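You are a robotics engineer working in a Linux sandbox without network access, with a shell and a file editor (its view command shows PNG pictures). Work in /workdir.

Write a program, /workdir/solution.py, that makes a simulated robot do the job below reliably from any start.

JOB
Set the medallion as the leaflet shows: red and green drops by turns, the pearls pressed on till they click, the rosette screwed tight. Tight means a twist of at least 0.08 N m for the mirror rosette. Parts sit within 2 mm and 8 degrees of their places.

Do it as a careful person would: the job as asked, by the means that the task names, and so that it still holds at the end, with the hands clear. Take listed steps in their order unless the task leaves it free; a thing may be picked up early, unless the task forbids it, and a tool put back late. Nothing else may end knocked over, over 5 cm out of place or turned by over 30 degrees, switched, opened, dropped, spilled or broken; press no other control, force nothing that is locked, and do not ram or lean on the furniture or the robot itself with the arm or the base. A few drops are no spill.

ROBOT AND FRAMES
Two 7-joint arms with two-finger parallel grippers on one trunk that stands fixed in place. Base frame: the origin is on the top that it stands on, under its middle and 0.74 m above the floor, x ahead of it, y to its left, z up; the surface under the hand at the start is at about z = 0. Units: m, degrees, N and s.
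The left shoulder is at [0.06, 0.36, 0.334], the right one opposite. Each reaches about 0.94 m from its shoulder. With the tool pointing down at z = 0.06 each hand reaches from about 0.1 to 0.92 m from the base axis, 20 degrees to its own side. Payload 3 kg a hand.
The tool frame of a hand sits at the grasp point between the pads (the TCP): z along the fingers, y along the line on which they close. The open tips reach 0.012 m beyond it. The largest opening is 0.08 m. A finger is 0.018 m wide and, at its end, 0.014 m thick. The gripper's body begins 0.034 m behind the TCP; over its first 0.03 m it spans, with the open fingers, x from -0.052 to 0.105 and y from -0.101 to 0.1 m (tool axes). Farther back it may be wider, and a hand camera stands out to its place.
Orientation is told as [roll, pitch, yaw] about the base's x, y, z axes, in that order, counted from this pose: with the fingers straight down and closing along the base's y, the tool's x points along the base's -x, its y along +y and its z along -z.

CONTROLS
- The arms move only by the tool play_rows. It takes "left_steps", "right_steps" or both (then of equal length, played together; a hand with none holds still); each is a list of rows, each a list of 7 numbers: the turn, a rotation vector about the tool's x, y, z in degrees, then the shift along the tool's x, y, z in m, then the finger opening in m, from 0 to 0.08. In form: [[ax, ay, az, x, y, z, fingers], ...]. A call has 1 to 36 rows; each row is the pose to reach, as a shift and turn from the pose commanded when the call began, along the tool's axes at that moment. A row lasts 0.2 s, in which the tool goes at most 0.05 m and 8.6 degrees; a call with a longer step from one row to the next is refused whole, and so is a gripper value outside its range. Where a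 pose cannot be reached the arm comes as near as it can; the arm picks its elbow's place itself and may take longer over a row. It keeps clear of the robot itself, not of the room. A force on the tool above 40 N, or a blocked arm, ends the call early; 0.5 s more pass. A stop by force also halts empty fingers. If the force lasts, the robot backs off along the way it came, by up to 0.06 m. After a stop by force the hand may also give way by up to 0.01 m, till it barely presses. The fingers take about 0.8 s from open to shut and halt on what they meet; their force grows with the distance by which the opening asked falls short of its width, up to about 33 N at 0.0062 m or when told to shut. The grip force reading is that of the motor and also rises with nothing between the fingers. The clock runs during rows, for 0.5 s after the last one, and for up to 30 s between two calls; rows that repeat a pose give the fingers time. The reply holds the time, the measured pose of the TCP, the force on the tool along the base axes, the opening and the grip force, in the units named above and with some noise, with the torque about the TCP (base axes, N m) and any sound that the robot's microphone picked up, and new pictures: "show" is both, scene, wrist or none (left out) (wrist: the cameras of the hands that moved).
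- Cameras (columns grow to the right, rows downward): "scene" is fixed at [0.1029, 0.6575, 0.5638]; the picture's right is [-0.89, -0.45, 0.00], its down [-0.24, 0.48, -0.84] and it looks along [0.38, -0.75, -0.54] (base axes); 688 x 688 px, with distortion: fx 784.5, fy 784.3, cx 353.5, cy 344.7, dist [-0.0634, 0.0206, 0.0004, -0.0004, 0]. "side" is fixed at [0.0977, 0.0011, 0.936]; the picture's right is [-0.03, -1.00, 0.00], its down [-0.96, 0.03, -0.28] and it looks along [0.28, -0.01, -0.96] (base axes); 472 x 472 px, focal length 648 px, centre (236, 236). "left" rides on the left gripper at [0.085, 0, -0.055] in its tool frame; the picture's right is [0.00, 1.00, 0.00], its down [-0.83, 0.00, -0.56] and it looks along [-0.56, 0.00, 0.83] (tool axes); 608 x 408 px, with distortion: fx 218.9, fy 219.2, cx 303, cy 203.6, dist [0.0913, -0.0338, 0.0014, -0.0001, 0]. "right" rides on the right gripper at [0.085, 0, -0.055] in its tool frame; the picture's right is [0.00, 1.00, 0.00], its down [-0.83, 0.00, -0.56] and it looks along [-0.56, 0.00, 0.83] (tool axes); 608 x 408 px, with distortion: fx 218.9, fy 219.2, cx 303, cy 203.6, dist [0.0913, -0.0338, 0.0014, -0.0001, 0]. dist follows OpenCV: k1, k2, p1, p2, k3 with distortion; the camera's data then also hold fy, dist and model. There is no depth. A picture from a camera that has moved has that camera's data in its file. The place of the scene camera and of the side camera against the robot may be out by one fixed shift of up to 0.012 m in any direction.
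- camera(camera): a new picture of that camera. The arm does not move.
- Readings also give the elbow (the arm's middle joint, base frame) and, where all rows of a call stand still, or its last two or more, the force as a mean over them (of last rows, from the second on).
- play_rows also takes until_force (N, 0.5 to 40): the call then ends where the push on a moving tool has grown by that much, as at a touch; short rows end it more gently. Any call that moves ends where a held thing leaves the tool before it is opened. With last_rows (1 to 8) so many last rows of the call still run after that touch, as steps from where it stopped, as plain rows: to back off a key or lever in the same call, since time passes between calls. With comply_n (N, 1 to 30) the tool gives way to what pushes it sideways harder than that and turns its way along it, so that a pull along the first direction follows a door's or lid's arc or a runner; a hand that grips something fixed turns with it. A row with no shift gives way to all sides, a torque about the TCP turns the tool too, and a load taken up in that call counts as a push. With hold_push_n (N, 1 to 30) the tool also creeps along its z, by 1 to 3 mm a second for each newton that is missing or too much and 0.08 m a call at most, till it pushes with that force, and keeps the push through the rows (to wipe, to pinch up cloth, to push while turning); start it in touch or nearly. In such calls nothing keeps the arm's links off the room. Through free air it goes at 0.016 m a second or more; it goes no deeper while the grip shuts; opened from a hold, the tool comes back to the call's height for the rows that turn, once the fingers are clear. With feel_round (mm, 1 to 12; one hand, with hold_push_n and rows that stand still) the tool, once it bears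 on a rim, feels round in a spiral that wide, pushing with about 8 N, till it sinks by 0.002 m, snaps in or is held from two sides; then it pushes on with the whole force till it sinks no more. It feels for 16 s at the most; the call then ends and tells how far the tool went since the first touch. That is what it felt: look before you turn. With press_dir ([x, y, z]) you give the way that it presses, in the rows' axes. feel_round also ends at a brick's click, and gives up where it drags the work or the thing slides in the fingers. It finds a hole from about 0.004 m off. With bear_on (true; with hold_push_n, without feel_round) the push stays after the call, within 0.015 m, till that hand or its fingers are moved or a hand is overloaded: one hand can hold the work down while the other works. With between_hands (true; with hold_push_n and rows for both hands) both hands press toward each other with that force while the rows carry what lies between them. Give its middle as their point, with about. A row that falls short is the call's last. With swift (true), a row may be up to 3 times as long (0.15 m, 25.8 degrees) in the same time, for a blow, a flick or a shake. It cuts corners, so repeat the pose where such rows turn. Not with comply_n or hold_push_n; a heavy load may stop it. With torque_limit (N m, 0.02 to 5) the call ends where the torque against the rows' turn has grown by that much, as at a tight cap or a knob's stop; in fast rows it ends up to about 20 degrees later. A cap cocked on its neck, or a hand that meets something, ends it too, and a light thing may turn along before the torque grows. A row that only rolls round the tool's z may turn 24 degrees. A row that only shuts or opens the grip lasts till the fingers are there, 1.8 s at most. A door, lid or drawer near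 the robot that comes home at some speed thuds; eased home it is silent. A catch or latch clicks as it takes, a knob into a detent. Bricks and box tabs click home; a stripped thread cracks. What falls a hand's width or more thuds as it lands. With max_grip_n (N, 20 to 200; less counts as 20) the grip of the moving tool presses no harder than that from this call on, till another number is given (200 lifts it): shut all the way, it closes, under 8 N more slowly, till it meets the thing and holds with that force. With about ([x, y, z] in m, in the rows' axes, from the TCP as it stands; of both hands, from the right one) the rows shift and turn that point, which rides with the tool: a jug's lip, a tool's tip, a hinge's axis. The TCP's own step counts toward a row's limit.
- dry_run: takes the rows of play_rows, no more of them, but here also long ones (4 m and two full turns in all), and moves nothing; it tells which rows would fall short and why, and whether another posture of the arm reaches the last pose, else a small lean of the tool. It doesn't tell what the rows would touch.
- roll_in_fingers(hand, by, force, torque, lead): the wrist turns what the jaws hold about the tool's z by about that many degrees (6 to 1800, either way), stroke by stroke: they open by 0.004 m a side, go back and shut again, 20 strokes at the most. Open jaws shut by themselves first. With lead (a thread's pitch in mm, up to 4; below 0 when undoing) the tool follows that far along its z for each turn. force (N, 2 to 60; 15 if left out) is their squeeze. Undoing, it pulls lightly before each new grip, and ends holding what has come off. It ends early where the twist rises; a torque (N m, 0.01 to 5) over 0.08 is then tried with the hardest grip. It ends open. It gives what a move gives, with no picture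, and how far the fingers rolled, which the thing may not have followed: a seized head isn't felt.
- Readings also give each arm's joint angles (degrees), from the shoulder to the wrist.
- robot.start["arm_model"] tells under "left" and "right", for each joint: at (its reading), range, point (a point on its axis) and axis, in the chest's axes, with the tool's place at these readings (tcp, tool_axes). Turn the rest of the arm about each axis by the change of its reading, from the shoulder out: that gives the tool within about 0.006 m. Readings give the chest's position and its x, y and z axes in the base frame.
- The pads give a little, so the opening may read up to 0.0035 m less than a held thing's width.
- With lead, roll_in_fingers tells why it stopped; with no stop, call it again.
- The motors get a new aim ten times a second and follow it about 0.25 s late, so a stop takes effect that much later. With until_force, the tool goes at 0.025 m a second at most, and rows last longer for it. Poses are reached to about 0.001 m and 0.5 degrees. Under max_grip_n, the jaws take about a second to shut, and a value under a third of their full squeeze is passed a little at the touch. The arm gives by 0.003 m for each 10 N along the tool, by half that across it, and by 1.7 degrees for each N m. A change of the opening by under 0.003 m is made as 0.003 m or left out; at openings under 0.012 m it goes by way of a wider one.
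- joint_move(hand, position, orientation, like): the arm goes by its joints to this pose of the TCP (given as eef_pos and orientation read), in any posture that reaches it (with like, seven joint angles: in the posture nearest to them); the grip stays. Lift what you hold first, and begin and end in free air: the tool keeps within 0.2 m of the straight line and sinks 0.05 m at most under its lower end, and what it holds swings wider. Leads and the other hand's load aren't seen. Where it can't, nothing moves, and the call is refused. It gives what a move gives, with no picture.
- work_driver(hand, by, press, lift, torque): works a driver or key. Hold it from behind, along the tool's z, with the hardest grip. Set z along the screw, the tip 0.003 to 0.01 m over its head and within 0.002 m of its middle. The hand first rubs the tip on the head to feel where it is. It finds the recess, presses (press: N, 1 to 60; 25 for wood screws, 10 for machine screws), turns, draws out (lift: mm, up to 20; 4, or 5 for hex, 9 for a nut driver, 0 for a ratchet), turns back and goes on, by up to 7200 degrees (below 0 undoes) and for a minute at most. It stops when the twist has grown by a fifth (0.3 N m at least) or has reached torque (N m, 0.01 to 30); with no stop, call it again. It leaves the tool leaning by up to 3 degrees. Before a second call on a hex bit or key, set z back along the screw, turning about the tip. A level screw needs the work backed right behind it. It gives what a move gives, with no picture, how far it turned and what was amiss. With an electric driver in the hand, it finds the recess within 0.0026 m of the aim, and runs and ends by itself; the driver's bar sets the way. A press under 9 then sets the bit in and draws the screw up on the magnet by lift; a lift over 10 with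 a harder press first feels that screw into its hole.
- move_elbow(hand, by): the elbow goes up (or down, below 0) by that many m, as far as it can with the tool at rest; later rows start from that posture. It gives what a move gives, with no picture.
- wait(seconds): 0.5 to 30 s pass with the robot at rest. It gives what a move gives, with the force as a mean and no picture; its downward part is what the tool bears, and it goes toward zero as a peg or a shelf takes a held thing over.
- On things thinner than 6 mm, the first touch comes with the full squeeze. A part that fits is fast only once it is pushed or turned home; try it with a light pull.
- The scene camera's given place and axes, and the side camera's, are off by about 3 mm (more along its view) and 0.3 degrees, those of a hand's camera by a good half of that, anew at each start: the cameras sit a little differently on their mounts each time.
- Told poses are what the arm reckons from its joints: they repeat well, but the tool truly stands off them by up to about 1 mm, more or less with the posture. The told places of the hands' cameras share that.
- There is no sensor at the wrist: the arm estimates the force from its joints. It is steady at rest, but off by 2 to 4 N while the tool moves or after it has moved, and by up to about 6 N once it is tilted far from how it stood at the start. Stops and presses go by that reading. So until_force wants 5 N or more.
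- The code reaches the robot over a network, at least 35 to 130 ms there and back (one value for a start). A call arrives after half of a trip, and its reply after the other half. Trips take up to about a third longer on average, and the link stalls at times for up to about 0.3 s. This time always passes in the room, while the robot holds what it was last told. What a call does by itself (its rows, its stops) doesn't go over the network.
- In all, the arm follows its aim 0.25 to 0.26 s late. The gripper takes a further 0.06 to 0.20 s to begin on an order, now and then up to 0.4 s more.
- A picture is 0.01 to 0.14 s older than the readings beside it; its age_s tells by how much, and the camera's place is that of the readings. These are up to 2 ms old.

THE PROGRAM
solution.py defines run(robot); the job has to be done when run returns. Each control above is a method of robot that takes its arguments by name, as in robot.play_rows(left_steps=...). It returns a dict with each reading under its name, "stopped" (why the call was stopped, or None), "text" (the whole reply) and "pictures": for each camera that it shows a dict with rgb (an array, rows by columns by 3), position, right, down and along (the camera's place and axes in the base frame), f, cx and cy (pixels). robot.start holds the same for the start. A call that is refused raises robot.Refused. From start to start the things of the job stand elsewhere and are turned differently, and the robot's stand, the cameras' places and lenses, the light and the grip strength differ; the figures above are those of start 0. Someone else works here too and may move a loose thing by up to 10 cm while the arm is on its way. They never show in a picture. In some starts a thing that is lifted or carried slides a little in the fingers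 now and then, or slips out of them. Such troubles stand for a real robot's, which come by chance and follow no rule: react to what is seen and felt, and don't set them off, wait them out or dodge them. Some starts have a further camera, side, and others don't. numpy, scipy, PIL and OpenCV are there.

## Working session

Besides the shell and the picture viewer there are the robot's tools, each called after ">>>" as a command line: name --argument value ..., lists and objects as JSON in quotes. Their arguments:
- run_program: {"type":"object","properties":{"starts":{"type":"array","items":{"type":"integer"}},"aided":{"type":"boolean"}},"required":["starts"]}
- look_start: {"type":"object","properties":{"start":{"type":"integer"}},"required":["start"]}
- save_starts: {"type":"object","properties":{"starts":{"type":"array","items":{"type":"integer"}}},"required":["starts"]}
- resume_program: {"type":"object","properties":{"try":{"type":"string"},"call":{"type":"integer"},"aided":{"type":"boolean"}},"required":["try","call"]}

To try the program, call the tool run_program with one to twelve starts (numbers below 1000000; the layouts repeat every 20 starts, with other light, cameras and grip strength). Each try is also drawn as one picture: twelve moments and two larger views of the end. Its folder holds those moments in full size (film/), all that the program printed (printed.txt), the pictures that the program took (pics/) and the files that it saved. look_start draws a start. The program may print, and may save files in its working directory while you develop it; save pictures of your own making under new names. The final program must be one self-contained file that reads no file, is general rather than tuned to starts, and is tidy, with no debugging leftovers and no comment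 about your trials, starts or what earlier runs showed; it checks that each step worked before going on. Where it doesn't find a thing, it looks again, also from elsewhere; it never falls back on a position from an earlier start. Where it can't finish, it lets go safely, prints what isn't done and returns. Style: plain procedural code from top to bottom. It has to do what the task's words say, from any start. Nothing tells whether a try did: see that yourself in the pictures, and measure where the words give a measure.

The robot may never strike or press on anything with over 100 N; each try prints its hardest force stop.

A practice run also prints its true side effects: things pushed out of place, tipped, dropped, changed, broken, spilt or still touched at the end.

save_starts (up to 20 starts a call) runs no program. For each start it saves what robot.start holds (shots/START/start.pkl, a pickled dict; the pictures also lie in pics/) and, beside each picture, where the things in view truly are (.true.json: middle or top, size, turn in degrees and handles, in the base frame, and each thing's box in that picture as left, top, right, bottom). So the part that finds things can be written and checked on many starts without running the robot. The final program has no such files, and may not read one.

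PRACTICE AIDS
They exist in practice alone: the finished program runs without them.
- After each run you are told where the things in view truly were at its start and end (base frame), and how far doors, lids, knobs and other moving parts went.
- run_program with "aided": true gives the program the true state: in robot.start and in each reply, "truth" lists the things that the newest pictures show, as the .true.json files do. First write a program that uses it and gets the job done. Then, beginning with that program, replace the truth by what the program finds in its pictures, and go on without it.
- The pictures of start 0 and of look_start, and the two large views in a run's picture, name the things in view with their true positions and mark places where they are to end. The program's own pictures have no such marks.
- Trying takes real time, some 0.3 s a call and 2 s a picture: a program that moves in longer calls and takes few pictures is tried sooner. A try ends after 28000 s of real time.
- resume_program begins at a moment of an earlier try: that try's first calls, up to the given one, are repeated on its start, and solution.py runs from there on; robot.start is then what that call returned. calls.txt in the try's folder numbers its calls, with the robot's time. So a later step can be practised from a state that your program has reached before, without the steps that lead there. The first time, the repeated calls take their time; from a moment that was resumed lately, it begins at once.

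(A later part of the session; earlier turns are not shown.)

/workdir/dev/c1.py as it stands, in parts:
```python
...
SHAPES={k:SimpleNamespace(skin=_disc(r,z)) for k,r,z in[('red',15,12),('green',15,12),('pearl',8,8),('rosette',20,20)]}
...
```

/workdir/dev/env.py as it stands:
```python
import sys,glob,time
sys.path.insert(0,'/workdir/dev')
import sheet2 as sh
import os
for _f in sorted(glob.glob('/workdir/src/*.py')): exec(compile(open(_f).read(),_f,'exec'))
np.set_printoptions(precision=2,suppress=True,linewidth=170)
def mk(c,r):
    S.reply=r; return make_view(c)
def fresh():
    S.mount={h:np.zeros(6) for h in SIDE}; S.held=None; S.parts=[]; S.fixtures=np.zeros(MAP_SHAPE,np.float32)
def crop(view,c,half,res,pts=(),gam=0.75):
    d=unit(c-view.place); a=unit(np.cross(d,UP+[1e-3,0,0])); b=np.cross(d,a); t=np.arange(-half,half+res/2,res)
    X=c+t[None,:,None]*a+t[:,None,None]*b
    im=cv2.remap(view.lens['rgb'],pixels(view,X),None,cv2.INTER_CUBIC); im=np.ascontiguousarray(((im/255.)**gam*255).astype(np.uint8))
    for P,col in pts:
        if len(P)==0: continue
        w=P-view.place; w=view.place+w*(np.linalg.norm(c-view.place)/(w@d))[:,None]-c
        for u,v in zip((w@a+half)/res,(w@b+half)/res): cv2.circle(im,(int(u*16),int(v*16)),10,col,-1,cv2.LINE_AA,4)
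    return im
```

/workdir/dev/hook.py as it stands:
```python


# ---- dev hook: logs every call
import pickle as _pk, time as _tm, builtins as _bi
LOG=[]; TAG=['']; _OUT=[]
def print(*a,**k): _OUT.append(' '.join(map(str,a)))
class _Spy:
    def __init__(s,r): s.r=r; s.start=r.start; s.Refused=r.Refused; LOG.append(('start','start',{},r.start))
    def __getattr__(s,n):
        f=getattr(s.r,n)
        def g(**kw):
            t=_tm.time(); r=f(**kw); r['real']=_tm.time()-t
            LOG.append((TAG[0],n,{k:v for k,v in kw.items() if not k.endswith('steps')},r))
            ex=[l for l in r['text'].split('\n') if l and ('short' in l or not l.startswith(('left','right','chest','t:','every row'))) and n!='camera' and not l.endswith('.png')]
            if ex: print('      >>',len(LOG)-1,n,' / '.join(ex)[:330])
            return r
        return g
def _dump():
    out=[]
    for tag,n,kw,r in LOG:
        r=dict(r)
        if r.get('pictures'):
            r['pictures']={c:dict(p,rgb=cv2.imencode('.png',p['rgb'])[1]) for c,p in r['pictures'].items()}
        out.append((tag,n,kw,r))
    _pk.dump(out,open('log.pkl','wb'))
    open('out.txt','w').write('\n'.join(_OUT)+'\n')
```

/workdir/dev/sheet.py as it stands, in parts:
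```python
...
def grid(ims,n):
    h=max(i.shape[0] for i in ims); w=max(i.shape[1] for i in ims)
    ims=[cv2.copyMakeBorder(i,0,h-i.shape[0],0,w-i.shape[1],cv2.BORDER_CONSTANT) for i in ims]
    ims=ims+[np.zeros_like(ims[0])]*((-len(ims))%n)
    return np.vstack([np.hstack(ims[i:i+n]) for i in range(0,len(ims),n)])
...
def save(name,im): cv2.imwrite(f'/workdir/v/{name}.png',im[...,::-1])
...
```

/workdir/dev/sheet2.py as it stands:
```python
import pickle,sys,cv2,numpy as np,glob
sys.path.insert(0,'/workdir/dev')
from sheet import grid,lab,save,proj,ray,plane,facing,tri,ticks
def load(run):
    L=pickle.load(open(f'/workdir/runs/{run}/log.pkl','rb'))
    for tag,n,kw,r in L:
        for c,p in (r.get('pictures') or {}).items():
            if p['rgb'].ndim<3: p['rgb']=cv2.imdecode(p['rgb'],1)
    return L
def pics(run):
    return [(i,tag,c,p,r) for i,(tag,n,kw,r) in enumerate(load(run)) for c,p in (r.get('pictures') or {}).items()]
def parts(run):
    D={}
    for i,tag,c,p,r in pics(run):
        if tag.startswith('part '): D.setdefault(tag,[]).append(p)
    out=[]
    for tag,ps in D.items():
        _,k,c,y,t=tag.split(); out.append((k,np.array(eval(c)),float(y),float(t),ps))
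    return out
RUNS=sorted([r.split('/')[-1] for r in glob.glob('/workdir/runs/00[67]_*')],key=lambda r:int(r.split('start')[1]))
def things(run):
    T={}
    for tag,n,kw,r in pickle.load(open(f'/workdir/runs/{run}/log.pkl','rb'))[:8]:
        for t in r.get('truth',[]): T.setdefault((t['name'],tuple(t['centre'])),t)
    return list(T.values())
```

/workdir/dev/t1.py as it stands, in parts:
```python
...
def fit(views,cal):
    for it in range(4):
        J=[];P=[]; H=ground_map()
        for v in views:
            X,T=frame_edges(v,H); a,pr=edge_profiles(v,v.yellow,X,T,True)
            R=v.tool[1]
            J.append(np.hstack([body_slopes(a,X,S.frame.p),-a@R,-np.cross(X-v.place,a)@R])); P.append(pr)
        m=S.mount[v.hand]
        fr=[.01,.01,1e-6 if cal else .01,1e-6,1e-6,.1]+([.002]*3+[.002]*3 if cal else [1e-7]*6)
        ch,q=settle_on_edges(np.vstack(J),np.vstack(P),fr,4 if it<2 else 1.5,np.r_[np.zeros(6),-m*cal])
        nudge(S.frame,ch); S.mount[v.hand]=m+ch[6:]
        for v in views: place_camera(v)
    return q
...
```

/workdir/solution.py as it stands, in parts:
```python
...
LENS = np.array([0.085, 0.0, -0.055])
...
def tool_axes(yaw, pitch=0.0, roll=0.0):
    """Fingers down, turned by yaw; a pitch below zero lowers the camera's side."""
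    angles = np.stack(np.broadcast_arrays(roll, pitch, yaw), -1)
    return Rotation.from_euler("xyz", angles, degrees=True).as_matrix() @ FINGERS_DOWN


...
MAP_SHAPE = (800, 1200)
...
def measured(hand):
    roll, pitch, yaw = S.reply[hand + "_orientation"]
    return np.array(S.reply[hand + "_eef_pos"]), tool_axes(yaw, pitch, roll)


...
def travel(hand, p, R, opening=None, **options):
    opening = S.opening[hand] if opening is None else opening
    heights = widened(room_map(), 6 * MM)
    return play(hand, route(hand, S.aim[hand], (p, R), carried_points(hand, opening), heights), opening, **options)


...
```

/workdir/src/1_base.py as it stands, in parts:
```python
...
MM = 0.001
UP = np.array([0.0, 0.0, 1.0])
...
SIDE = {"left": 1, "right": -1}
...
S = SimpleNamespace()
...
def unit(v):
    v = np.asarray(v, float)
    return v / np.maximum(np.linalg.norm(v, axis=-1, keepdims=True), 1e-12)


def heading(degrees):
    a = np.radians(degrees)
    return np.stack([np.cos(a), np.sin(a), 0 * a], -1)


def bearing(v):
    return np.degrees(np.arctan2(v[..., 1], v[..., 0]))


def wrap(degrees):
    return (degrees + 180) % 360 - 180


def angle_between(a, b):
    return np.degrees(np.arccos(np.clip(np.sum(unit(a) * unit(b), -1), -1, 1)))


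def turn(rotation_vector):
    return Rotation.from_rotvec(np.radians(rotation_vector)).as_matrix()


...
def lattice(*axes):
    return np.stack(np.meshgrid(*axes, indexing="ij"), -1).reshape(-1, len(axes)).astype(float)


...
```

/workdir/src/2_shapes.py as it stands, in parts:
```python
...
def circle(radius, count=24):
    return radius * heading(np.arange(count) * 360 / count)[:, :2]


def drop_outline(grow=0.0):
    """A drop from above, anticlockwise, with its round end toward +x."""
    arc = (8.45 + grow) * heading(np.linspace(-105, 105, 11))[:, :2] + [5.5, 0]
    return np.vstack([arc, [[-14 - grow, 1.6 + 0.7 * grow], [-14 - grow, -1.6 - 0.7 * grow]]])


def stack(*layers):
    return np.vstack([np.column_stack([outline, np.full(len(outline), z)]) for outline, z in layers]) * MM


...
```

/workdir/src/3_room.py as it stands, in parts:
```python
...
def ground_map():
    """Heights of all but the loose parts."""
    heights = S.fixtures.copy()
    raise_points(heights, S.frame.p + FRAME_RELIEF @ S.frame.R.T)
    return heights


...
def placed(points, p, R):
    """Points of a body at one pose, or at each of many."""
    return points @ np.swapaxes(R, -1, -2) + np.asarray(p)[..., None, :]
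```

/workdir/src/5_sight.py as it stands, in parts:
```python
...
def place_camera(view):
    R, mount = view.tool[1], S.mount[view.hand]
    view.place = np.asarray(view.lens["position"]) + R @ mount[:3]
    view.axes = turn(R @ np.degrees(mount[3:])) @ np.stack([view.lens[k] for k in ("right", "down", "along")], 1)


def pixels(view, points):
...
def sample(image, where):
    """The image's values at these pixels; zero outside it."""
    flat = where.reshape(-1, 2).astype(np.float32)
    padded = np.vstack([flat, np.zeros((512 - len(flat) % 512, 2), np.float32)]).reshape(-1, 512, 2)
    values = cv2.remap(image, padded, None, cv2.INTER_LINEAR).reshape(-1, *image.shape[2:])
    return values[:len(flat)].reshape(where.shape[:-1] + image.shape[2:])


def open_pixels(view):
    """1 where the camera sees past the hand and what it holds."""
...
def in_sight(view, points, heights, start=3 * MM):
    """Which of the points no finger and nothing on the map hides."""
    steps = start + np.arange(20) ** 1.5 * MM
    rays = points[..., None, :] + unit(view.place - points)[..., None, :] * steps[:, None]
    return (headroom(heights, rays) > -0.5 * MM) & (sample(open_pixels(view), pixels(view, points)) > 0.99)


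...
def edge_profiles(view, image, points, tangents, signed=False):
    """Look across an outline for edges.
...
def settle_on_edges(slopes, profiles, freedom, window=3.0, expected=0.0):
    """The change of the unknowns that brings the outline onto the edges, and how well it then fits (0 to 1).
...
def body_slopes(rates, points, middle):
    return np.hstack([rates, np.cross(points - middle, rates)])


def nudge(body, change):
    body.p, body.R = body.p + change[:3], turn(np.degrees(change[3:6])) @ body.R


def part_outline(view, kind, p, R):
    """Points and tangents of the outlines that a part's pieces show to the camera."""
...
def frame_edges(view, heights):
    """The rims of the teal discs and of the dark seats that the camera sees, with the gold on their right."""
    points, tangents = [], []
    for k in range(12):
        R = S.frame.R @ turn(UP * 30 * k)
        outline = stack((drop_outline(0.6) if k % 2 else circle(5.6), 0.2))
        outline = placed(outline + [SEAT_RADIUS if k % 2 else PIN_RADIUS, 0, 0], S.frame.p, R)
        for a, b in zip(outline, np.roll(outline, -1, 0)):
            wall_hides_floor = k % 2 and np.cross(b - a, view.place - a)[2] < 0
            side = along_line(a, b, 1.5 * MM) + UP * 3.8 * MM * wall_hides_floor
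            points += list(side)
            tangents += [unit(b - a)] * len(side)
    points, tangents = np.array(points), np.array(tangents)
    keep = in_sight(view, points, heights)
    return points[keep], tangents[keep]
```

View /workdir/v/a.png

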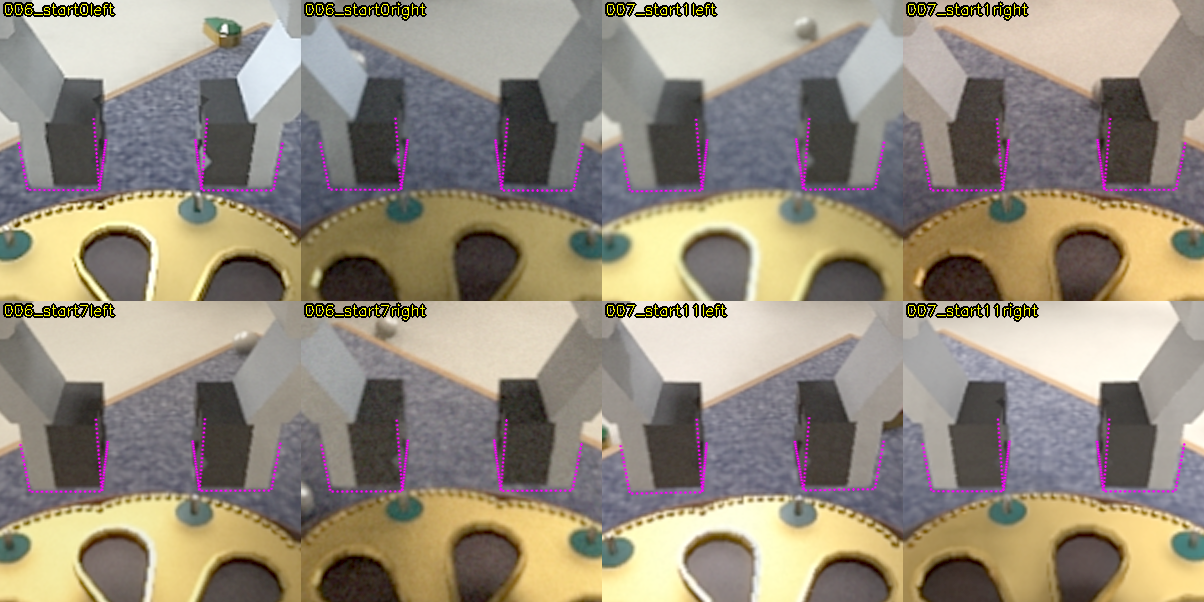

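```bash
cd /workdir && cat > src/6_parts.py <<'EOF'


# ---------------------------------------------------------------- how a part lies

def colour_score(views, kind, places, axes, count=400):
    """For each pose: the area (mm2) of the part that has the right colour in the pictures, less the area that hasn't."""
    shape = SHAPES[kind]
    points, total = placed(shape.spots[:count], places, axes), 0
    for view in views:
        way = np.einsum("ni,nij->nj", unit(view.place - places), axes)
        weight = np.maximum(way @ shape.normals[:count].T, 0) * shape.in_sight[(way @ DIRECTIONS.T).argmax(1), :count]
        where = pixels(view, points)
        for index, colour in enumerate(shape.colours):
            mine = shape.piece[:count] == index
            total = total + np.sum(weight[:, mine] * sample(view.colour[colour], where[:, mine]), 1)
    return total * shape.spot_area * 400 / count / len(views)


def search_by_colour(views, kind, near):
    """A few well-fitting poses of a drop or the rosette about a place, the best first."""
    axes = Rotation.random(2400, rng=S.rng).as_matrix()
    axes[:400] = turn(UP * S.rng.uniform(0, 360, (400, 1)))
    places = near + S.rng.normal(0, 2.5 * MM, (len(axes), 3))
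    scores = colour_score(views, kind, places, axes, 100)
    for keep, count, step in [(60, 100, 1), (50, 100, 1), (40, 100, 0.8), (30, 100, 0.6), (20, 200, 0.5), (16, 200, 0.4),
                              (12, 200, 0.3), (8, 400, 0.25), (6, 400, 0.2), (4, 400, 0.15), (4, 400, 0.1)]:
        best = np.argsort(-scores)[:keep]
        jolts = S.rng.normal(0, step, (keep, 24, 6)) * (np.arange(24) > 0)[:, None]
        places = (places[best, None] + jolts[..., :3] * 2 * MM).reshape(-1, 3)
        axes = turn(jolts[..., 3:].reshape(-1, 3) * 16) @ np.repeat(axes[best], 24, 0)
        scores = colour_score(views, kind, places, axes, count)
        best = scores.reshape(keep, 24).argmax(1) + 24 * np.arange(keep)
        places, axes, scores = places[best], axes[best], scores[best]
    return [SimpleNamespace(kind=kind, p=places[k], R=axes[k], area=scores[k]) for k in np.argsort(-scores)]


def fit_outline(views, part, heights, freedom):
    """Move the part till its outline lies on the edges in the pictures. Gives how well it fits."""
    for window in (2.5, 1.5, 1.2):
        slopes, profiles = [], []
        for view in views:
            points, tangents = part_outline(view, part.kind, part.p, part.R)
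            keep = in_sight(view, points, heights)
            rates, profile = edge_profiles(view, view.rgb, points[keep], tangents[keep])
            slopes.append(body_slopes(rates, points[keep], part.p))
            profiles.append(profile)
        change, quality = settle_on_edges(np.vstack(slopes), np.vstack(profiles), freedom, window)
        nudge(part, change)
    return quality


def ring_score(view, places, count=32):
    """How much the picture shows the round rim of a pearl at each of the places (at most 1)."""
    if not hasattr(view, "grain"):
        across, down = [cv2.Sobel(view.rgb, -1, *order) / 8 for order in ((1, 0), (0, 1))]
        xx, xy, yy = (across * across).mean(2), (across * down).mean(2), (down * down).mean(2)
        floor = (0.008 * cv2.GaussianBlur(view.rgb.mean(2), (0, 0), 3) + 0.3) ** 2
        view.grain = np.dstack([xx - yy, 2 * xy]) / (xx + yy + floor)[..., None] * open_pixels(view)[..., None]
    way = unit(view.place - places)
    first = unit(np.cross(way, view.axes[:, 0]))
    angles = heading(np.arange(count) * 360 / count)
    rim = pixels(view, places[:, None] + 8 * MM * (angles[:, :1] * first[:, None] + angles[:, 1:2] * np.cross(way, first)[:, None]))
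    tx, ty = np.moveaxis(unit(np.roll(rim, 1, 1) - np.roll(rim, -1, 1)), -1, 0)
    grain = sample(view.grain, rim)
    return np.mean(grain[..., 0] * (ty * ty - tx * tx) - grain[..., 1] * 2 * tx * ty, 1)


def search_pearl(views, near):
    places = near + lattice(np.arange(-9, 9.1, 0.75), np.arange(-9, 9.1, 0.75), np.arange(-3, 3.1, 1)) * MM
    scores = np.mean([ring_score(view, places) for view in views], 0)
    return SimpleNamespace(kind="pearl", p=places[scores.argmax()], R=np.eye(3), ring=scores.max())
EOF
cd dev && cat >> env.py <<'EOF'
import pickle
S.rng=np.random.default_rng(0)
def setup(run):
    fresh(); S.mount=pickle.load(open('/workdir/dev/cal.pkl','rb'))[run]
    fr=[np.array(t['centre']) for t in sh.things(run) if 'frame' in t['name']][0]*[1,1,0]+UP*PLATE_TOP
    S.frame=SimpleNamespace(p=fr,R=np.eye(3)); S.fixtures[235:476,int((fr[1]+0.36)/MM):int((fr[1]+0.84)/MM)]=0.01
    D={}
    for i,tag,c,p,r in sh.pics(run):
        if tag.startswith('part '): D.setdefault(tag,[]).append((c,r))
    for tag,L in D.items():
        _,k,c,y,t=tag.split(); yield k,np.array(eval(c)),float(y),float(t),[mk(*a) for a in L]
def over(v,q,half=0.025,res=0.00025): return crop(v,q.p,half,res,[(part_outline(v,q.kind,q.p,q.R)[0][::2],(255,0,255))])
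EOF
cat > t3.py <<'EOF'
from env import *
E={};ims=[];t0=time.time();n=0
for run in sh.RUNS:
    for k,c,y,t,V6 in setup(run):
        H=ground_map()
        for V in (V6[:3],V6[3:]):
            if not V: continue
            near=c+S.rng.normal(0,[2e-3,2e-3,1e-3]); n+=1
            if k=='pearl':
                q=search_pearl(V,near); s=q.ring; ql=fit_outline(V,q,H,[.005]*3+[1e-6]*3); e=(q.p+UP*0.001*(t<3)-c)*1e3; ang=[0,0]
            else:
                q=search_by_colour(V,k,near)[0]; s=q.area; t1=angle_between(q.R[:,2],UP); ql=fit_outline(V,q,H,[.005]*3+[.2]*3); e=(q.p-c)*1e3
                ang=[angle_between(q.R[:,2],UP)-t, wrap(bearing(q.R[:,0])-y)*(k!='rosette')]
            E.setdefault((k,t>3,c[2]<0.016),[]).append([*e,*ang,s,ql])
            if t>3 or abs(e).max()>1.8 or abs(ang[0])>7 or abs(ang[1])>5:
                print(run[4:],k,c*1e3,t,V[0].hand[0],'e',e,np.round(ang),'s %.2f q %.2f'%(s,ql))
                if abs(e).max()>1.8 or abs(ang[0])>7: ims+=[sh.lab(over(v,q),f'{run[9:]} {k} {t}') for v in V]
for k in sorted(E): a=np.array(E[k]); print(k,len(a),'med',np.median(a,0),'sd',a.std(0)[:5],'min',a.min(0)[5:])
print((time.time()-t0)/n); sh.save('a',sh.grid(ims[:36],6))
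EOF
python t3.py
```

```text
start0 green [ 375. -245.   17.] 0.0 l e [-1.07  0.77 -1.36] [11.  1.] s 233.64 q 0.65
start0 pearl [228. -76.   7.] 82.0 l e [ 0.27  0.78 -2.53] [0 0] s 0.43 q 0.69
start0 pearl [228. -76.   7.] 82.0 l e [-0.41 -0.15 -1.39] [0 0] s 0.44 q 0.69
start0 red [ 482. -186.   13.] 39.0 r e [-0.46 -0.15 -1.17] [ 2. -0.] s 222.33 q 0.73
start0 red [ 482. -186.   13.] 39.0 r e [-0.95 -0.5  -1.88] [9. 1.] s 173.56 q 0.75
start0 rosette [ 486. -130.   15.] 62.0 r e [ 1.17 -0.62 -0.69] [-0.  0.] s 376.89 q 0.59
start0 rosette [ 486. -130.   15.] 62.0 r e [ 0.1  -0.65 -0.37] [5. 0.] s 550.92 q 0.70
start1 green [ 323. -242.   11.] 27.0 l e [ 0.3  -0.17 -0.32] [1. 0.] s 273.17 q 0.75
start1 green [ 323. -242.   11.] 27.0 l e [ 0.44 -0.49 -1.06] [4. 0.] s 237.29 q 0.76
start1 green [499.  51.   7.] 90.0 l e [ 0.47  0.13 -2.18] [ 1. -0.] s 193.36 q 0.72
start1 green [499.  51.   7.] 90.0 l e [-0.17  0.23 -0.84] [ 1. -0.] s 229.05 q 0.74
start1 red [410. 202.  17.] 0.0 l e [ 0.28 -0.07 -0.29] [13. -2.] s 214.61 q 0.65
start1 red [224. -20.  12.] 28.0 r e [-0.38 -0.44 -1.52] [ 3. -1.] s 217.31 q 0.74
start1 red [224. -20.  12.] 28.0 r e [ 0.38 -0.54 -0.55] [-1. -1.] s 256.10 q 0.71
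start3 pearl [ 339. -165.   17.] 0.0 l e [ 0.01  0.95 -1.95] [0 0] s 0.79 q 0.84
start3 pearl [ 219. -120.    7.] 0.0 l e [ 0.01  0.58 -2.41] [0 0] s 0.41 q 0.73
start3 red [ 487. -183.   12.] 28.0 r e [-0.35  0.86 -1.71] [-2.  1.] s 231.83 q 0.74
start3 red [ 487. -183.   12.] 28.0 r e [-0.87  0.73 -1.72] [5. 3.] s 200.54 q 0.74
start3 green [ 482. -103.   12.] 43.0 r e [ 0.62  1.31 -1.33] [ 2. -3.] s 268.70 q 0.72
start3 green [ 482. -103.   12.] 43.0 r e [ 0.38  1.13 -1.92] [ 9. -3.] s 261.40 q 0.78
start3 pearl [193. 197.   7.] 73.0 r e [-0.69  0.96 -2.16] [0 0] s 0.68 q 0.70
start3 pearl [193. 197.   7.] 73.0 r e [-1.    1.15 -2.04] [0 0] s 0.69 q 0.79
start6 green [ 345. -143.   17.] 0.0 l e [-0.09  0.11 -1.84] [ 2. -0.] s 157.04 q 0.66
start6 pearl [272.  33.  17.] 0.0 l e [-0.23 -0.46 -1.89] [0 0] s 0.85 q 0.83
start6 red [483. 201.  12.] 32.0 l e [ 0.22 -0.09 -0.88] [1. 0.] s 222.60 q 0.75
start6 red [483. 201.  12.] 32.0 l e [ 0.38 -0.16 -1.39] [4. 1.] s 183.75 q 0.75
start6 red [430. 347.   7.] 0.0 l e [ 0.18 -0.23 -1.93] [ 1. -1.] s 233.53 q 0.73
start6 rosette [ 486. -124.   15.] 62.0 r e [ 0.91 -0.28 -0.92] [2. 0.] s 371.59 q 0.61
start6 rosette [ 486. -124.   15.] 62.0 r e [ 1.37 -0.38 -0.49] [ 1. -0.] s 541.29 q 0.69
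start6 red [457. -53.  17.] 0.0 r e [-0.24 -0.19 -1.58] [ 8. -0.] s 143.74 q 0.69
start7 green [493. 162.   7.] 90.0 l e [ 0.54 -0.4  -1.9 ] [ 2. -1.] s 246.39 q 0.72
start7 green [493. 162.   7.] 90.0 l e [ 0.26  0.14 -2.19] [2. 0.] s 254.43 q 0.73
start7 red [ 482. -251.   13.] 36.0 r e [-0.26  0.08 -0.97] [-0. -0.] s 248.85 q 0.77
start7 red [ 482. -251.   13.] 36.0 r e [-0.53 -0.22 -0.9 ] [3. 0.] s 159.80 q 0.73
start7 green [486. -58.   7.] 90.0 r e [-1.31 -0.07 -3.13] [4. 3.] s 182.11 q 0.61
start7 green [486. -58.   7.] 90.0 r e [ 0.78  0.25 -2.45] [12. -1.] s 237.00 q 0.70
start8 pearl [242. -90.  17.] 0.0 l e [-0.45  0.33 -2.34] [0 0] s 0.46 q 0.66
start8 green [262.  28.  17.] 0.0 l e [-0.36 -0.75 -2.78] [6. 0.] s 224.28 q 0.68
start8 pearl [365. 118.  17.] 0.0 l e [ 0.57 -0.68 -2.25] [0 0] s 0.70 q 0.64
start8 red [ 500. -246.    7.] 180.0 r e [-0.36  0.81 -3.14] [-4. -1.] s 234.92 q 0.61
start8 red [ 500. -246.    7.] 180.0 r e [-0.04  0.4  -3.06] [-2.  1.] s 259.07 q 0.73
start8 rosette [ 486. -187.   15.] 62.0 r e [ 1.36  0.11 -0.94] [3. 0.] s 301.86 q 0.53
start8 rosette [ 486. -187.   15.] 62.0 r e [ 0.79 -0.03 -1.1 ] [ 5. -0.] s 542.08 q 0.70
start8 pearl [227. 148.   7.] 0.0 r e [ 0.26  0.12 -1.9 ] [0 0] s 0.69 q 0.76
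start8 red [338. 226.   7.] 0.0 r e [ 1.28  0.63 -2.67] [4. 0.] s 235.44 q 0.68
start9 pearl [ 289. -306.    7.] 0.0 l e [ 2.94  0.08 -6.5 ] [0 0] s 0.34 q 0.65
start9 pearl [ 341. -188.   17.] 0.0 l e [ 2.13  0.37 -1.48] [0 0] s 0.79 q 0.73
start9 red [ 300. -156.   17.] 0.0 l e [ 1.87 -0.18 -1.22] [ 8. -0.] s 200.12 q 0.66
start9 pearl [217. -63.   7.] 143.0 l e [ 1.79 -0.69 -1.64] [0 0] s 0.48 q 0.62
start9 pearl [217. -63.   7.] 143.0 l e [ 1.28 -1.71 -1.35] [0 0] s 0.54 q 0.61
start9 pearl [352.  90.  17.] 0.0 l e [ 1.81 -0.25 -1.65] [0 0] s 0.84 q 0.72
start9 red [467.  94.  17.] 0.0 l e [ 1.55  0.54 -2.8 ] [ 3. -3.] s 256.49 q 0.69
start9 red [ 402. -241.   17.] 0.0 r e [ 1.12  0.45 -1.12] [8. 2.] s 218.86 q 0.64
start9 green [ 482. -105.   13.] 36.0 r e [ 0.37  0.14 -1.6 ] [4. 1.] s 274.91 q 0.73
start9 green [ 482. -105.   13.] 36.0 r e [ 0.27 -0.03 -1.55] [ 3. -1.] s 221.86 q 0.74
start11 pearl [200. -78.   7.] 73.0 l e [-0.81 -0.21 -1.76] [0 0] s 0.55 q 0.67
start11 pearl [200. -78.   7.] 73.0 l e [-0.67 -1.24 -1.97] [0 0] s 0.52 q 0.73
start11 red [483. 138.  12.] 38.0 l e [ 0.55  0.09 -1.62] [3. 0.] s 234.27 q 0.78
start11 red [483. 138.  12.] 38.0 l e [ 0.78  0.55 -2.55] [ 7. -1.] s 259.50 q 0.79
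start12 green [ 470. -220.   17.] 0.0 r e [ 1.73  1.61 -0.39] [22.  1.] s 298.10 q 0.62
start12 rosette [ 416. -156.   22.] 0.0 r e [0.44 1.99 0.55] [2. 0.] s 175.49 q 0.60
start12 red [471. -55.  17.] 0.0 r e [ 0.19  1.95 -0.97] [1. 0.] s 258.20 q 0.73
start12 red [291. 128.  17.] 0.0 r e [-1.09  1.36  0.16] [18. -1.] s 173.87 q 0.65
start12 pearl [350. 155.  17.] 0.0 r e [-1.09  1.91 -0.16] [0 0] s 0.94 q 0.84
start12 pearl [201. 199.   7.] 143.0 r e [-1.15  1.83  0.58] [0 0] s 0.54 q 0.65
start12 pearl [201. 199.   7.] 143.0 r e [-1.36  2.47 -1.1 ] [0 0] s 0.60 q 0.71
start14 red [512. 116.   7.] 90.0 l e [-0.58  0.36 -6.35] [ 11. 172.] s 179.00 q 0.65
start14 red [512. 116.   7.] 90.0 l e [-0.52  0.44 -1.76] [8. 0.] s 246.17 q 0.79
start14 pearl [295. 326.   7.] 119.0 r e [-0.28  0.27 -1.2 ] [0 0] s 0.62 q 0.67
start14 pearl [295. 326.   7.] 119.0 r e [ 0.57  0.81 -0.93] [0 0] s 0.57 q 0.67
start17 pearl [ 351. -154.   17.] 0.0 l e [-0.22  0.7  -1.83] [0 0] s 0.92 q 0.83
start17 green [496.  51.   7.] 90.0 l e [ 0.15  0.3  -2.71] [ 3. -1.] s 188.08 q 0.72
start17 green [496.  51.   7.] 90.0 l e [-0.08 -0.16 -1.8 ] [-1. -1.] s 268.22 q 0.73
start17 rosette [ 516. -130.   20.] 143.0 r e [ 0.68 -0.16 -3.36] [-2. -0.] s 806.11 q 0.64
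start17 rosette [ 516. -130.   20.] 143.0 r e [ 0.2  -0.41 -2.45] [-1. -0.] s 929.44 q 0.70
start18 pearl [ 315. -294.    7.] 73.0 l e [ 0.68  0.56 -2.12] [0 0] s 0.57 q 0.70
start18 pearl [ 315. -294.    7.] 73.0 l e [ 1.26  0.52 -1.99] [0 0] s 0.62 q 0.70
start18 pearl [240. -73.  17.] 0.0 l e [ 2.95 -0.26 -4.24] [0 0] s 0.42 q 0.66
start18 rosette [ 487. -179.   14.] 55.0 r e [ 0.73 -0.41 -1.65] [3. 0.] s 233.02 q 0.58
start18 rosette [ 487. -179.   14.] 55.0 r e [ 1.08 -0.41 -0.33] [3. 0.] s 436.82 q 0.70
start18 red [463. -95.  17.] 0.0 r e [ 1.07  0.42 -1.29] [18.  2.] s 210.34 q 0.63
('green', False, np.False_) 19 med [ -0.09  -0.02  -1.36   5.28   0.23 241.23   0.7 ] sd [0.81 0.56 0.47 4.37 0.75] min [157.04   0.62]
('green', False, np.True_) 10 med [  0.08   0.22  -1.49   2.57  -0.03 270.56   0.74] sd [0.57 0.63 0.26 1.09 0.83] min [228.3    0.64]
('green', True, np.True_) 14 med [  0.34   0.13  -1.85   2.39  -0.54 241.84   0.73] sd [0.49 0.49 0.72 3.26 1.44] min [182.11   0.61]
('pearl', False, np.False_) 51 med [-0.08  0.16 -1.29  0.    0.    0.89  0.81] sd [0.75 0.49 0.56 0.   0.  ] min [0.42 0.64]
('pearl', False, np.True_) 14 med [ 0.09  0.23 -1.53  0.    0.    0.64  0.71] sd [0.85 0.32 1.36 0.   0.  ] min [0.34 0.65]
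('pearl', True, np.True_) 14 med [-0.34  0.54 -1.7   0.    0.    0.56  0.69] sd [0.97 1.09 0.74 0.   0.  ] min [0.43 0.61]
('red', False, np.False_) 22 med [ -0.05   0.12  -1.29   3.21  -0.07 211.3    0.67] sd [0.86 0.65 0.53 4.91 1.19] min [143.74   0.6 ]
('red', False, np.True_) 6 med [ -0.21   0.01  -1.33   3.33  -0.27 234.49   0.72] sd [0.84 0.47 0.64 1.49 0.44] min [177.56   0.68]
('red', True, np.True_) 16 med [ -0.35   0.09  -1.66   3.05   0.17 227.21   0.74] sd [ 0.5   0.45  1.34  4.17 41.49] min [159.8    0.61]
('rosette', False, np.False_) 7 med [ -0.12   0.37   0.14   1.61   0.   171.15   0.6 ] sd [0.5  0.65 0.29 0.21 0.  ] min [70.26  0.57]
('rosette', True, np.False_) 2 med [  0.44  -0.28  -2.9   -1.63   0.   867.78   0.67] sd [0.24 0.13 0.45 0.76 0.  ] min [806.11   0.64]
('rosette', True, np.True_) 8 med [  0.99  -0.39  -0.8    2.71   0.   406.86   0.65] sd [0.39 0.25 0.41 1.85 0.  ] min [233.02   0.53]
0.25987933111972494
```

```bash
cd /workdir/dev && cat > t4.py <<'EOF'
from env import *
CAL=pickle.load(open('cal.pkl','rb'))
G=np.array([53,5.6,0.2,29,0.6,0.2,4.0])
def edges(view,G):
    P=[];T=[]
    for k in range(12):
        R=S.frame.R@turn(UP*30*k)
        base=stack((drop_outline(.6) if k%2 else circle(5.6),0))
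        o=stack((drop_outline(G[4]),0)) if k%2 else stack((circle(G[1]),G[2]))
        o=placed(o+[(G[3] if k%2 else G[0])*MM,0,0],S.frame.p,R); base=placed(base+[(29 if k%2 else 53)*MM,0,0],S.frame.p,R)
        for a,b,a0,b0 in zip(o,np.roll(o,-1,0),base,np.roll(base,-1,0)):
            n=int(np.linalg.norm(b0-a0)/1.5e-3)+1; s=a+(b-a)*((np.arange(n)+.5)/n)[:,None]
            if k%2: s=s+UP*MM*(G[6] if np.cross(b0-a0,view.place-a0)[2]<0 else G[5])
            P+=list(s);T+=[unit(b-a)]*n
    return np.array(P),np.array(T)
res=[]
for run in sh.RUNS:
    list(setup(run)); fr=S.frame.p.copy(); P=sh.pics(run); H=ground_map()
    for hand in SIDE:
        S.frame=SimpleNamespace(p=fr.copy(),R=np.eye(3)); g=G.copy()
        V=[mk(c,r) for i,tag,c,p,r in P if tag!='start' and c==hand]
        V=[v for v in V if np.linalg.norm(v.place-fr)<0.24 and in_sight(v,edges(v,g)[0],H).mean()>0.5 and unit(v.place-fr)[2]>0.5][:14]
        for it in range(3):
            J=[];Q=[]
            for v in V:
                X,T=edges(v,g); k=in_sight(v,X,H); a,pr=edge_profiles(v,v.yellow,X[k],T[k],True); R=v.tool[1]
                D=np.stack([np.sum((edges(v,g+e*0.1)[0]-X)[k]*a,1)*10 for e in np.eye(7)],1); X=X[k]
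                J.append(np.hstack([body_slopes(a,X,S.frame.p),-a@R,-np.cross(X-v.place,a)@R,D])); Q.append(pr)
            m=S.mount[hand]
            ch,q=settle_on_edges(np.vstack(J),np.vstack(Q),[.01,.01,1e-6,1e-6,1e-6,.1]+[.003]*3+[.01]*3+[1,1,1e-4,1,1,1,1],2)
            nudge(S.frame,ch); S.mount[hand]=m+ch[6:12]; g+=ch[12:]
            for v in V: place_camera(v)
        res.append(np.r_[g,S.mount[hand][:3]*1e3,np.degrees(S.mount[hand][3:]),len(V)])
res=np.array(res); print(np.median(res,0)); print(res.std(0))
EOF
time python t4.py
```

```text
[52.82  5.46  0.2  28.92  0.72  0.48  1.74  0.19 -0.27  1.68 -0.03  0.16 -0.06  6.  ]
[0.3  0.08 0.   0.2  0.09 0.22 0.17 1.32 2.   1.55 0.14 0.18 0.47 1.22]
real	1m3.803s
user	1m1.349s
sys	0m2.474s
```

```bash
cd /workdir && python - <<'EOF'
s=open('src/5_sight.py').read()
s=s.replace("outline = stack((drop_outline(0.6) if k % 2 else circle(5.6), 0.2))","outline = stack((drop_outline(0.7), 1.3) if k % 2 else (circle(5.5), 1.0))").replace("UP * 3.8 * MM * wall_hides_floor","UP * 1.3 * MM * wall_hides_floor")
open('src/5_sight.py','w').write(s)
EOF
sed -i 's/\[.002\]\*3+\[.002\]\*3/[.003]*3+[.005]*3/' dev/t1.py && (cd dev && python t1.py | cut -c1-140 | sed -n '1,24p' | awk 'NR%3==0')
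cat > dev/c2.py <<'EOF'
def st(hand,ok):
    p,R=measured(hand)
    print(TAG[0],hand,ok,'t',S.reply['t'],np.round(p,3),np.round((p-S.aim[hand][0])*1e3,1),np.round(S.reply[hand+'_orientation']),np.round(S.reply[hand+'_joint angles']))
def park(hand):
    st(hand,travel(hand,np.array([0.38,SIDE[hand]*0.5,0.35]),tool_axes(0)))
def shot(hand,lens,R,op=0.0):
    st(hand,travel(hand,np.array(lens)-R@LENS,R,op,show='wrist'))
def run(robot):
    S.robot=_Spy(robot); S.reply=robot.start; S.held=None
    S.aim={h:measured(h) for h in SIDE}; S.opening={h:0.08 for h in SIDE}
    S.fixtures=np.zeros(MAP_SHAPE,np.float32); S.parts=[]; S.frame=SimpleNamespace(p=np.array([0.37,0,0.05]),R=np.eye(3))
    try:
        park('left')
        for hand in('right','left'):
            s=SIDE[hand]; TAG[0]='leaf'
            shot(hand,(0.30,s*0.12+0.0,0.26),tool_axes(0),0.0)
            TAG[0]='survey'
            for y in (0.40,0.27,0.14,0.01): shot(hand,(0.37,s*y,0.24),tool_axes(-s*90,14))
            fr=[t for t in S.reply['truth'] if 'frame' in t['name']]
            if fr: S.frame.p=np.array(fr[0]['centre'])*[1,1,0]+UP*PLATE_TOP
            TAG[0]='calib'
            for yaw in (10,85,160,235):
                R=tool_axes(-s*yaw); st(hand,travel(hand,S.frame.p+UP*0.046-R[:,0]*0.03,R,0.03,show='wrist'))
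            if hand=='right': park(hand)
    finally:
        _dump()
EOF
cat src/*.py dev/hook.py dev/c2.py > solution.py && python -c "import solution"
```

```text
start1  l q0.84 mount [0.77 2.35 0.46] [-0.12  0.15 -0.08] frame [-0.27 -0.03] 0.07 | [ 0.1  0.1 -0.1] [-0.2 -0.  -0.1] [ 0.1 -0.1  0.2] [ 0
start3  r q0.84 mount [-1.64 -1.85  0.96] [-0.31  0.22 -0.08] frame [-0.19  1.03] -0.05 | [ 0.  -0.  -0.2] [-0.  -0.1 -0.2] [-0.   0.2  0.2]
start7  l q0.84 mount [-2.02  1.47  3.92] [ 0.02  0.38 -0.02] frame [-0.25 -0.29] 0.06 | [ 0.  -0.  -0.1] [ 0.  0. -0.] [ 0.  -0.   0.2] [0.
start8  r q0.80 mount [-0.05 -2.67 -0.11] [-0.1   0.14 -0.04] frame [0.44 0.42] -0.03 | [ 0.7  0.  -0.4] [-0.4 -0.1 -0.3] [ 0.2 -0.2  0.2] [
start11 l q0.82 mount [0.49 3.28 3.38] [-0.01  0.31  0.12] frame [ 0.23 -0.02] -0.14 | [ 0.  -0.3  0.3] [ 0.1  0.1 -0.2] [ 0.1  0.2 -0.1] [-
start12 r q0.85 mount [ 1.34 -0.51 -0.72] [-0.15  0.1   0.1 ] frame [-0.02  1.16] -0.11 | [ 0.  -0.2 -0.2] [-0.1  0.1  0.1] [-0.   0.   0.2]
start17 l q0.84 mount [ 1.43  1.87 -0.26] [-0.05  0.17  0.01] frame [-0.08  0.39] -0.00 | [ 0.1  0.1 -0.2] [-0.1 -0.1 -0.1] [-0.  -0.1  0.1]
start18 r q0.84 mount [ 1.32 -2.   -0.69] [-0.11  0.03 -0.03] frame [0.08 0.29] -0.13 | [-0.2 -0.  -0.2] [0.1 0.1 0.3] [ 0.1 -0.1  0.1] [-0.
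```

>>> run_program --starts '[20,29,34,37,21]' --aided true

```text
start 20: the program ran to its end; ended at 51 s after 20 calls; force stops 0; side effects: none; picture: runs/008_start20/film.png
truly, at the start (base frame, m): red drop stone middle [0.365, 0.08, 0.017], turned -108.0 degrees; green drop stone middle [0.236, 0.154, 0.017], turned -5.0 degrees; red drop stone middle [0.481, 0.259, 0.007], turned 149.0 degrees; green drop stone middle [0.491, 0.004, 0.007], turned -130.0 degrees; red drop stone middle [0.482, -0.186, 0.013], turned 22.0 degrees; green drop stone middle [0.375, -0.245, 0.017], turned 179.0 degrees; half drilled pearl middle [0.362, 0.162, 0.017], turned 72.0 degrees; half drilled pearl middle [0.4, 0.106, 0.017], turned 6.0 degrees; half drilled pearl middle [0.296, 0.238, 0.007], turned -54.0 degrees; half drilled pearl middle [0.404, -0.193, 0.017], turned -30.0 degrees; half drilled pearl middle [0.276, -0.211, 0.017], turned 148.0 degrees; half drilled pearl middle [0.228, -0.076, 0.007], turned -87.0 degrees; mirror rosette middle [0.486, -0.13, 0.015], turned 14.0 degrees; medallion leaflet middle [0.619, -0.057, 0.133], turned -90.0 degrees; reel holder middle [0.53, 0.34, 0.023], turned -90.0 degrees; medallion frame middle [0.37, -0.04, 0.026], turned -90.0 degrees
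truly, at the end (base frame, m): red drop stone middle [0.365, 0.08, 0.017], turned -108.0 degrees; green drop stone middle [0.236, 0.154, 0.017], turned -5.0 degrees; red drop stone middle [0.481, 0.259, 0.007], turned 149.0 degrees; green drop stone middle [0.491, 0.004, 0.007], turned -130.0 degrees; red drop stone middle [0.482, -0.186, 0.013], turned 22.0 degrees; green drop stone middle [0.375, -0.245, 0.017], turned 179.0 degrees; half drilled pearl middle [0.362, 0.162, 0.017], turned 72.0 degrees; half drilled pearl middle [0.4, 0.106, 0.017], turned 6.0 degrees; half drilled pearl middle [0.296, 0.238, 0.007], turned -54.0 degrees; half drilled pearl middle [0.404, -0.193, 0.017], turned -30.0 degrees; half drilled pearl middle [0.276, -0.211, 0.017], turned 148.0 degrees; half drilled pearl middle [0.228, -0.076, 0.007], turned -87.0 degrees; mirror rosette middle [0.486, -0.13, 0.015], turned 14.0 degrees; medallion frame middle [0.37, -0.04, 0.026], turned -90.0 degrees; blue setting board middle [0.355, -0.04, 0.009], turned -90.0 degrees; medallion leaflet middle [0.619, -0.057, 0.133], turned -90.0 degrees

start 29: the program ran to its end; ended at 51 s after 20 calls; force stops 0; side effects: none; picture: runs/008_start29/film.png
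truly, at the start (base frame, m): red drop stone middle [0.467, 0.094, 0.017], turned 60.0 degrees; green drop stone middle [0.369, -0.333, 0.007], turned 139.0 degrees; red drop stone middle [0.3, -0.156, 0.017], turned 55.0 degrees; green drop stone middle [0.482, -0.105, 0.013], turned -3.0 degrees; red drop stone middle [0.402, -0.241, 0.017], turned 49.0 degrees; green drop stone middle [0.449, -0.241, 0.017], turned -164.0 degrees; half drilled pearl middle [0.35, 0.155, 0.017], turned 90.0 degrees; half drilled pearl middle [0.352, 0.09, 0.017], turned 90.0 degrees; half drilled pearl middle [0.257, 0.182, 0.017], turned -93.0 degrees; half drilled pearl middle [0.341, -0.188, 0.017], turned -13.0 degrees; half drilled pearl middle [0.289, -0.306, 0.007], turned 121.0 degrees; half drilled pearl middle [0.217, -0.063, 0.007], turned 60.0 degrees; mirror rosette middle [0.409, -0.183, 0.022], turned 178.0 degrees; medallion leaflet middle [0.62, -0.028, 0.133], turned -88.0 degrees; medallion frame middle [0.37, -0.04, 0.026], turned -90.0 degrees; reel holder middle [0.53, 0.34, 0.023], turned -90.0 degrees
truly, at the end (base frame, m): red drop stone middle [0.467, 0.094, 0.017], turned 60.0 degrees; green drop stone middle [0.369, -0.333, 0.007], turned 139.0 degrees; red drop stone middle [0.3, -0.156, 0.017], turned 55.0 degrees; green drop stone middle [0.482, -0.105, 0.013], turned -3.0 degrees; red drop stone middle [0.402, -0.241, 0.017], turned 49.0 degrees; green drop stone middle [0.449, -0.241, 0.017], turned -164.0 degrees; half drilled pearl middle [0.35, 0.155, 0.017], turned 90.0 degrees; half drilled pearl middle [0.352, 0.09, 0.017], turned 90.0 degrees; half drilled pearl middle [0.257, 0.182, 0.017], turned -93.0 degrees; half drilled pearl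 middle [0.341, -0.188, 0.017], turned -13.0 degrees; half drilled pearl middle [0.289, -0.306, 0.007], turned 121.0 degrees; half drilled pearl middle [0.217, -0.063, 0.007], turned 60.0 degrees; mirror rosette middle [0.409, -0.183, 0.022], turned 178.0 degrees; medallion frame middle [0.37, -0.04, 0.026], turned -90.0 degrees; blue setting board middle [0.355, -0.04, 0.009], turned -90.0 degrees; medallion leaflet middle [0.62, -0.028, 0.133], turned -88.0 degrees

start 34: the program ran to its end; ended at 55 s after 20 calls; force stops 0; side effects: none; picture: runs/008_start34/film.png
truly, at the start (base frame, m): red drop stone middle [0.512, 0.116, 0.007], turned -83.0 degrees; green drop stone middle [0.239, -0.153, 0.017], turned 127.0 degrees; red drop stone middle [0.356, 0.35, 0.007], turned -28.0 degrees; green drop stone middle [0.469, -0.112, 0.017], turned -1.0 degrees; red drop stone middle [0.466, -0.144, 0.017], turned 176.0 degrees; green drop stone middle [0.381, -0.158, 0.017], turned -136.0 degrees; half drilled pearl middle [0.399, 0.218, 0.017], turned 174.0 degrees; half drilled pearl middle [0.368, 0.195, 0.017], turned 86.0 degrees; half drilled pearl middle [0.295, 0.326, 0.007], turned -17.0 degrees; half drilled pearl middle [0.355, -0.075, 0.017], turned 90.0 degrees; half drilled pearl middle [0.283, -0.199, 0.007], turned 107.0 degrees; half drilled pearl middle [0.222, 0.014, 0.007], turned 43.0 degrees; mirror rosette middle [0.423, -0.07, 0.022], turned 90.0 degrees; medallion leaflet middle [0.622, 0.037, 0.133], turned -92.0 degrees; reel holder middle [0.53, 0.44, 0.023], turned -90.0 degrees; pink kurti middle [0.374, -0.473, 0.032], its own corners (two of the hem, then the upper outer ends) [[0.37, -0.394, 0.001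], [0.378, -0.466, 0.001], [0.276, -0.522, 0.001], [0.451, -0.418, 0.001]], the middle of its top edge [0.352, -0.557, 0.005], 20% lying open
truly, at the end (base frame, m): red drop stone middle [0.512, 0.116, 0.007], turned -83.0 degrees; green drop stone middle [0.239, -0.153, 0.017], turned 127.0 degrees; red drop stone middle [0.356, 0.35, 0.007], turned -28.0 degrees; green drop stone middle [0.469, -0.112, 0.017], turned -1.0 degrees; red drop stone middle [0.466, -0.144, 0.017], turned 176.0 degrees; green drop stone middle [0.381, -0.158, 0.017], turned -136.0 degrees; half drilled pearl middle [0.399, 0.218, 0.017], turned 174.0 degrees; half drilled pearl middle [0.368, 0.195, 0.017], turned 86.0 degrees; half drilled pearl middle [0.295, 0.326, 0.007], turned -17.0 degrees; half drilled pearl middle [0.355, -0.075, 0.017], turned 90.0 degrees; half drilled pearl middle [0.283, -0.199, 0.007], turned 107.0 degrees; half drilled pearl middle [0.222, 0.014, 0.007], turned 43.0 degrees; mirror rosette middle [0.423, -0.07, 0.022], turned 90.0 degrees; medallion frame middle [0.37, 0.06, 0.026], turned -90.0 degrees; blue setting board middle [0.355, 0.06, 0.009], turned -90.0 degrees; medallion leaflet middle [0.622, 0.037, 0.133], turned -92.0 degrees

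start 37: the program ran to its end; ended at 53 s after 20 calls; force stops 0; side effects: none; picture: runs/008_start37/film.png
truly, at the start (base frame, m): red drop stone middle [0.441, 0.111, 0.017], turned -1.0 degrees; green drop stone middle [0.252, 0.09, 0.017], turned 24.0 degrees; red drop stone middle [0.301, 0.124, 0.017], turned 118.0 degrees; green drop stone middle [0.496, 0.051, 0.007], turned 80.0 degrees; red drop stone middle [0.398, -0.214, 0.017], turned -161.0 degrees; green drop stone middle [0.466, -0.237, 0.017], turned 124.0 degrees; half drilled pearl middle [0.35, 0.155, 0.017], turned 90.0 degrees; half drilled pearl middle [0.348, 0.101, 0.017], turned -132.0 degrees; half drilled pearl middle [0.294, 0.212, 0.007], turned -103.0 degrees; half drilled pearl middle [0.351, -0.154, 0.017], turned 120.0 degrees; half drilled pearl middle [0.312, -0.275, 0.017], turned -18.0 degrees; half drilled pearl middle [0.243, -0.11, 0.017], turned 166.0 degrees; mirror rosette middle [0.516, -0.13, 0.02], turned 116.0 degrees; reel holder middle [0.53, 0.34, 0.023], turned -90.0 degrees; medallion frame middle [0.37, -0.04, 0.026], turned -90.0 degrees; blue setting board middle [0.355, -0.04, 0.009], turned -90.0 degrees
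truly, at the end (base frame, m): red drop stone middle [0.441, 0.111, 0.017], turned -1.0 degrees; green drop stone middle [0.252, 0.09, 0.017], turned 24.0 degrees; red drop stone middle [0.301, 0.124, 0.017], turned 118.0 degrees; green drop stone middle [0.496, 0.051, 0.007], turned 80.0 degrees; red drop stone middle [0.398, -0.214, 0.017], turned -161.0 degrees; green drop stone middle [0.466, -0.237, 0.017], turned 124.0 degrees; half drilled pearl middle [0.35, 0.155, 0.017], turned 90.0 degrees; half drilled pearl middle [0.348, 0.101, 0.017], turned -132.0 degrees; half drilled pearl middle [0.294, 0.212, 0.007], turned -103.0 degrees; half drilled pearl middle [0.351, -0.154, 0.017], turned 120.0 degrees; half drilled pearl middle [0.312, -0.275, 0.017], turned -18.0 degrees; half drilled pearl middle [0.243, -0.11, 0.017], turned 166.0 degrees; mirror rosette middle [0.516, -0.13, 0.02], turned 116.0 degrees; medallion frame middle [0.37, -0.04, 0.026], turned -90.0 degrees; blue setting board middle [0.355, -0.04, 0.009], turned -90.0 degrees; medallion leaflet middle [0.622, -0.021, 0.133], turned -89.0 degrees

start 21: the program ran to its end; ended at 49 s after 20 calls; force stops 0; side effects: none; picture: runs/008_start21/film.png
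truly, at the start (base frame, m): red drop stone middle [0.41, 0.202, 0.017], turned -20.0 degrees; green drop stone middle [0.323, -0.242, 0.011], turned -92.0 degrees; red drop stone middle [0.224, -0.02, 0.012], turned -177.0 degrees; green drop stone middle [0.463, -0.097, 0.017], turned 6.0 degrees; red drop stone middle [0.473, -0.044, 0.017], turned -23.0 degrees; green drop stone middle [0.499, 0.051, 0.007], turned 115.0 degrees; half drilled pearl middle [0.35, 0.205, 0.017], turned 90.0 degrees; half drilled pearl middle [0.363, 0.122, 0.017], turned -98.0 degrees; half drilled pearl middle [0.215, 0.219, 0.007], turned 50.0 degrees; half drilled pearl middle [0.338, -0.15, 0.017], turned -139.0 degrees; half drilled pearl middle [0.283, -0.24, 0.007], turned 17.0 degrees; half drilled pearl middle [0.241, -0.082, 0.017], turned 23.0 degrees; mirror rosette middle [0.47, -0.146, 0.022], turned 7.0 degrees; medallion leaflet middle [0.615, -0.015, 0.133], turned -92.0 degrees; reel holder middle [0.53, 0.39, 0.023], turned -90.0 degrees; medallion frame middle [0.37, 0.01, 0.026], turned -90.0 degrees
truly, at the end (base frame, m): red drop stone middle [0.41, 0.202, 0.017], turned -20.0 degrees; green drop stone middle [0.323, -0.242, 0.011], turned -92.0 degrees; red drop stone middle [0.224, -0.02, 0.012], turned -177.0 degrees; green drop stone middle [0.463, -0.097, 0.017], turned 6.0 degrees; red drop stone middle [0.473, -0.044, 0.017], turned -23.0 degrees; green drop stone middle [0.499, 0.051, 0.007], turned 115.0 degrees; half drilled pearl middle [0.35, 0.205, 0.017], turned 90.0 degrees; half drilled pearl middle [0.363, 0.122, 0.017], turned -98.0 degrees; half drilled pearl middle [0.215, 0.219, 0.007], turned 50.0 degrees; half drilled pearl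 middle [0.338, -0.15, 0.017], turned -139.0 degrees; half drilled pearl middle [0.283, -0.24, 0.007], turned 17.0 degrees; half drilled pearl middle [0.241, -0.082, 0.017], turned 23.0 degrees; mirror rosette middle [0.47, -0.146, 0.022], turned 7.0 degrees; medallion frame middle [0.37, 0.01, 0.026], turned -90.0 degrees; blue setting board middle [0.355, 0.01, 0.009], turned -90.0 degrees; medallion leaflet middle [0.615, -0.015, 0.133], turned -92.0 degrees
```

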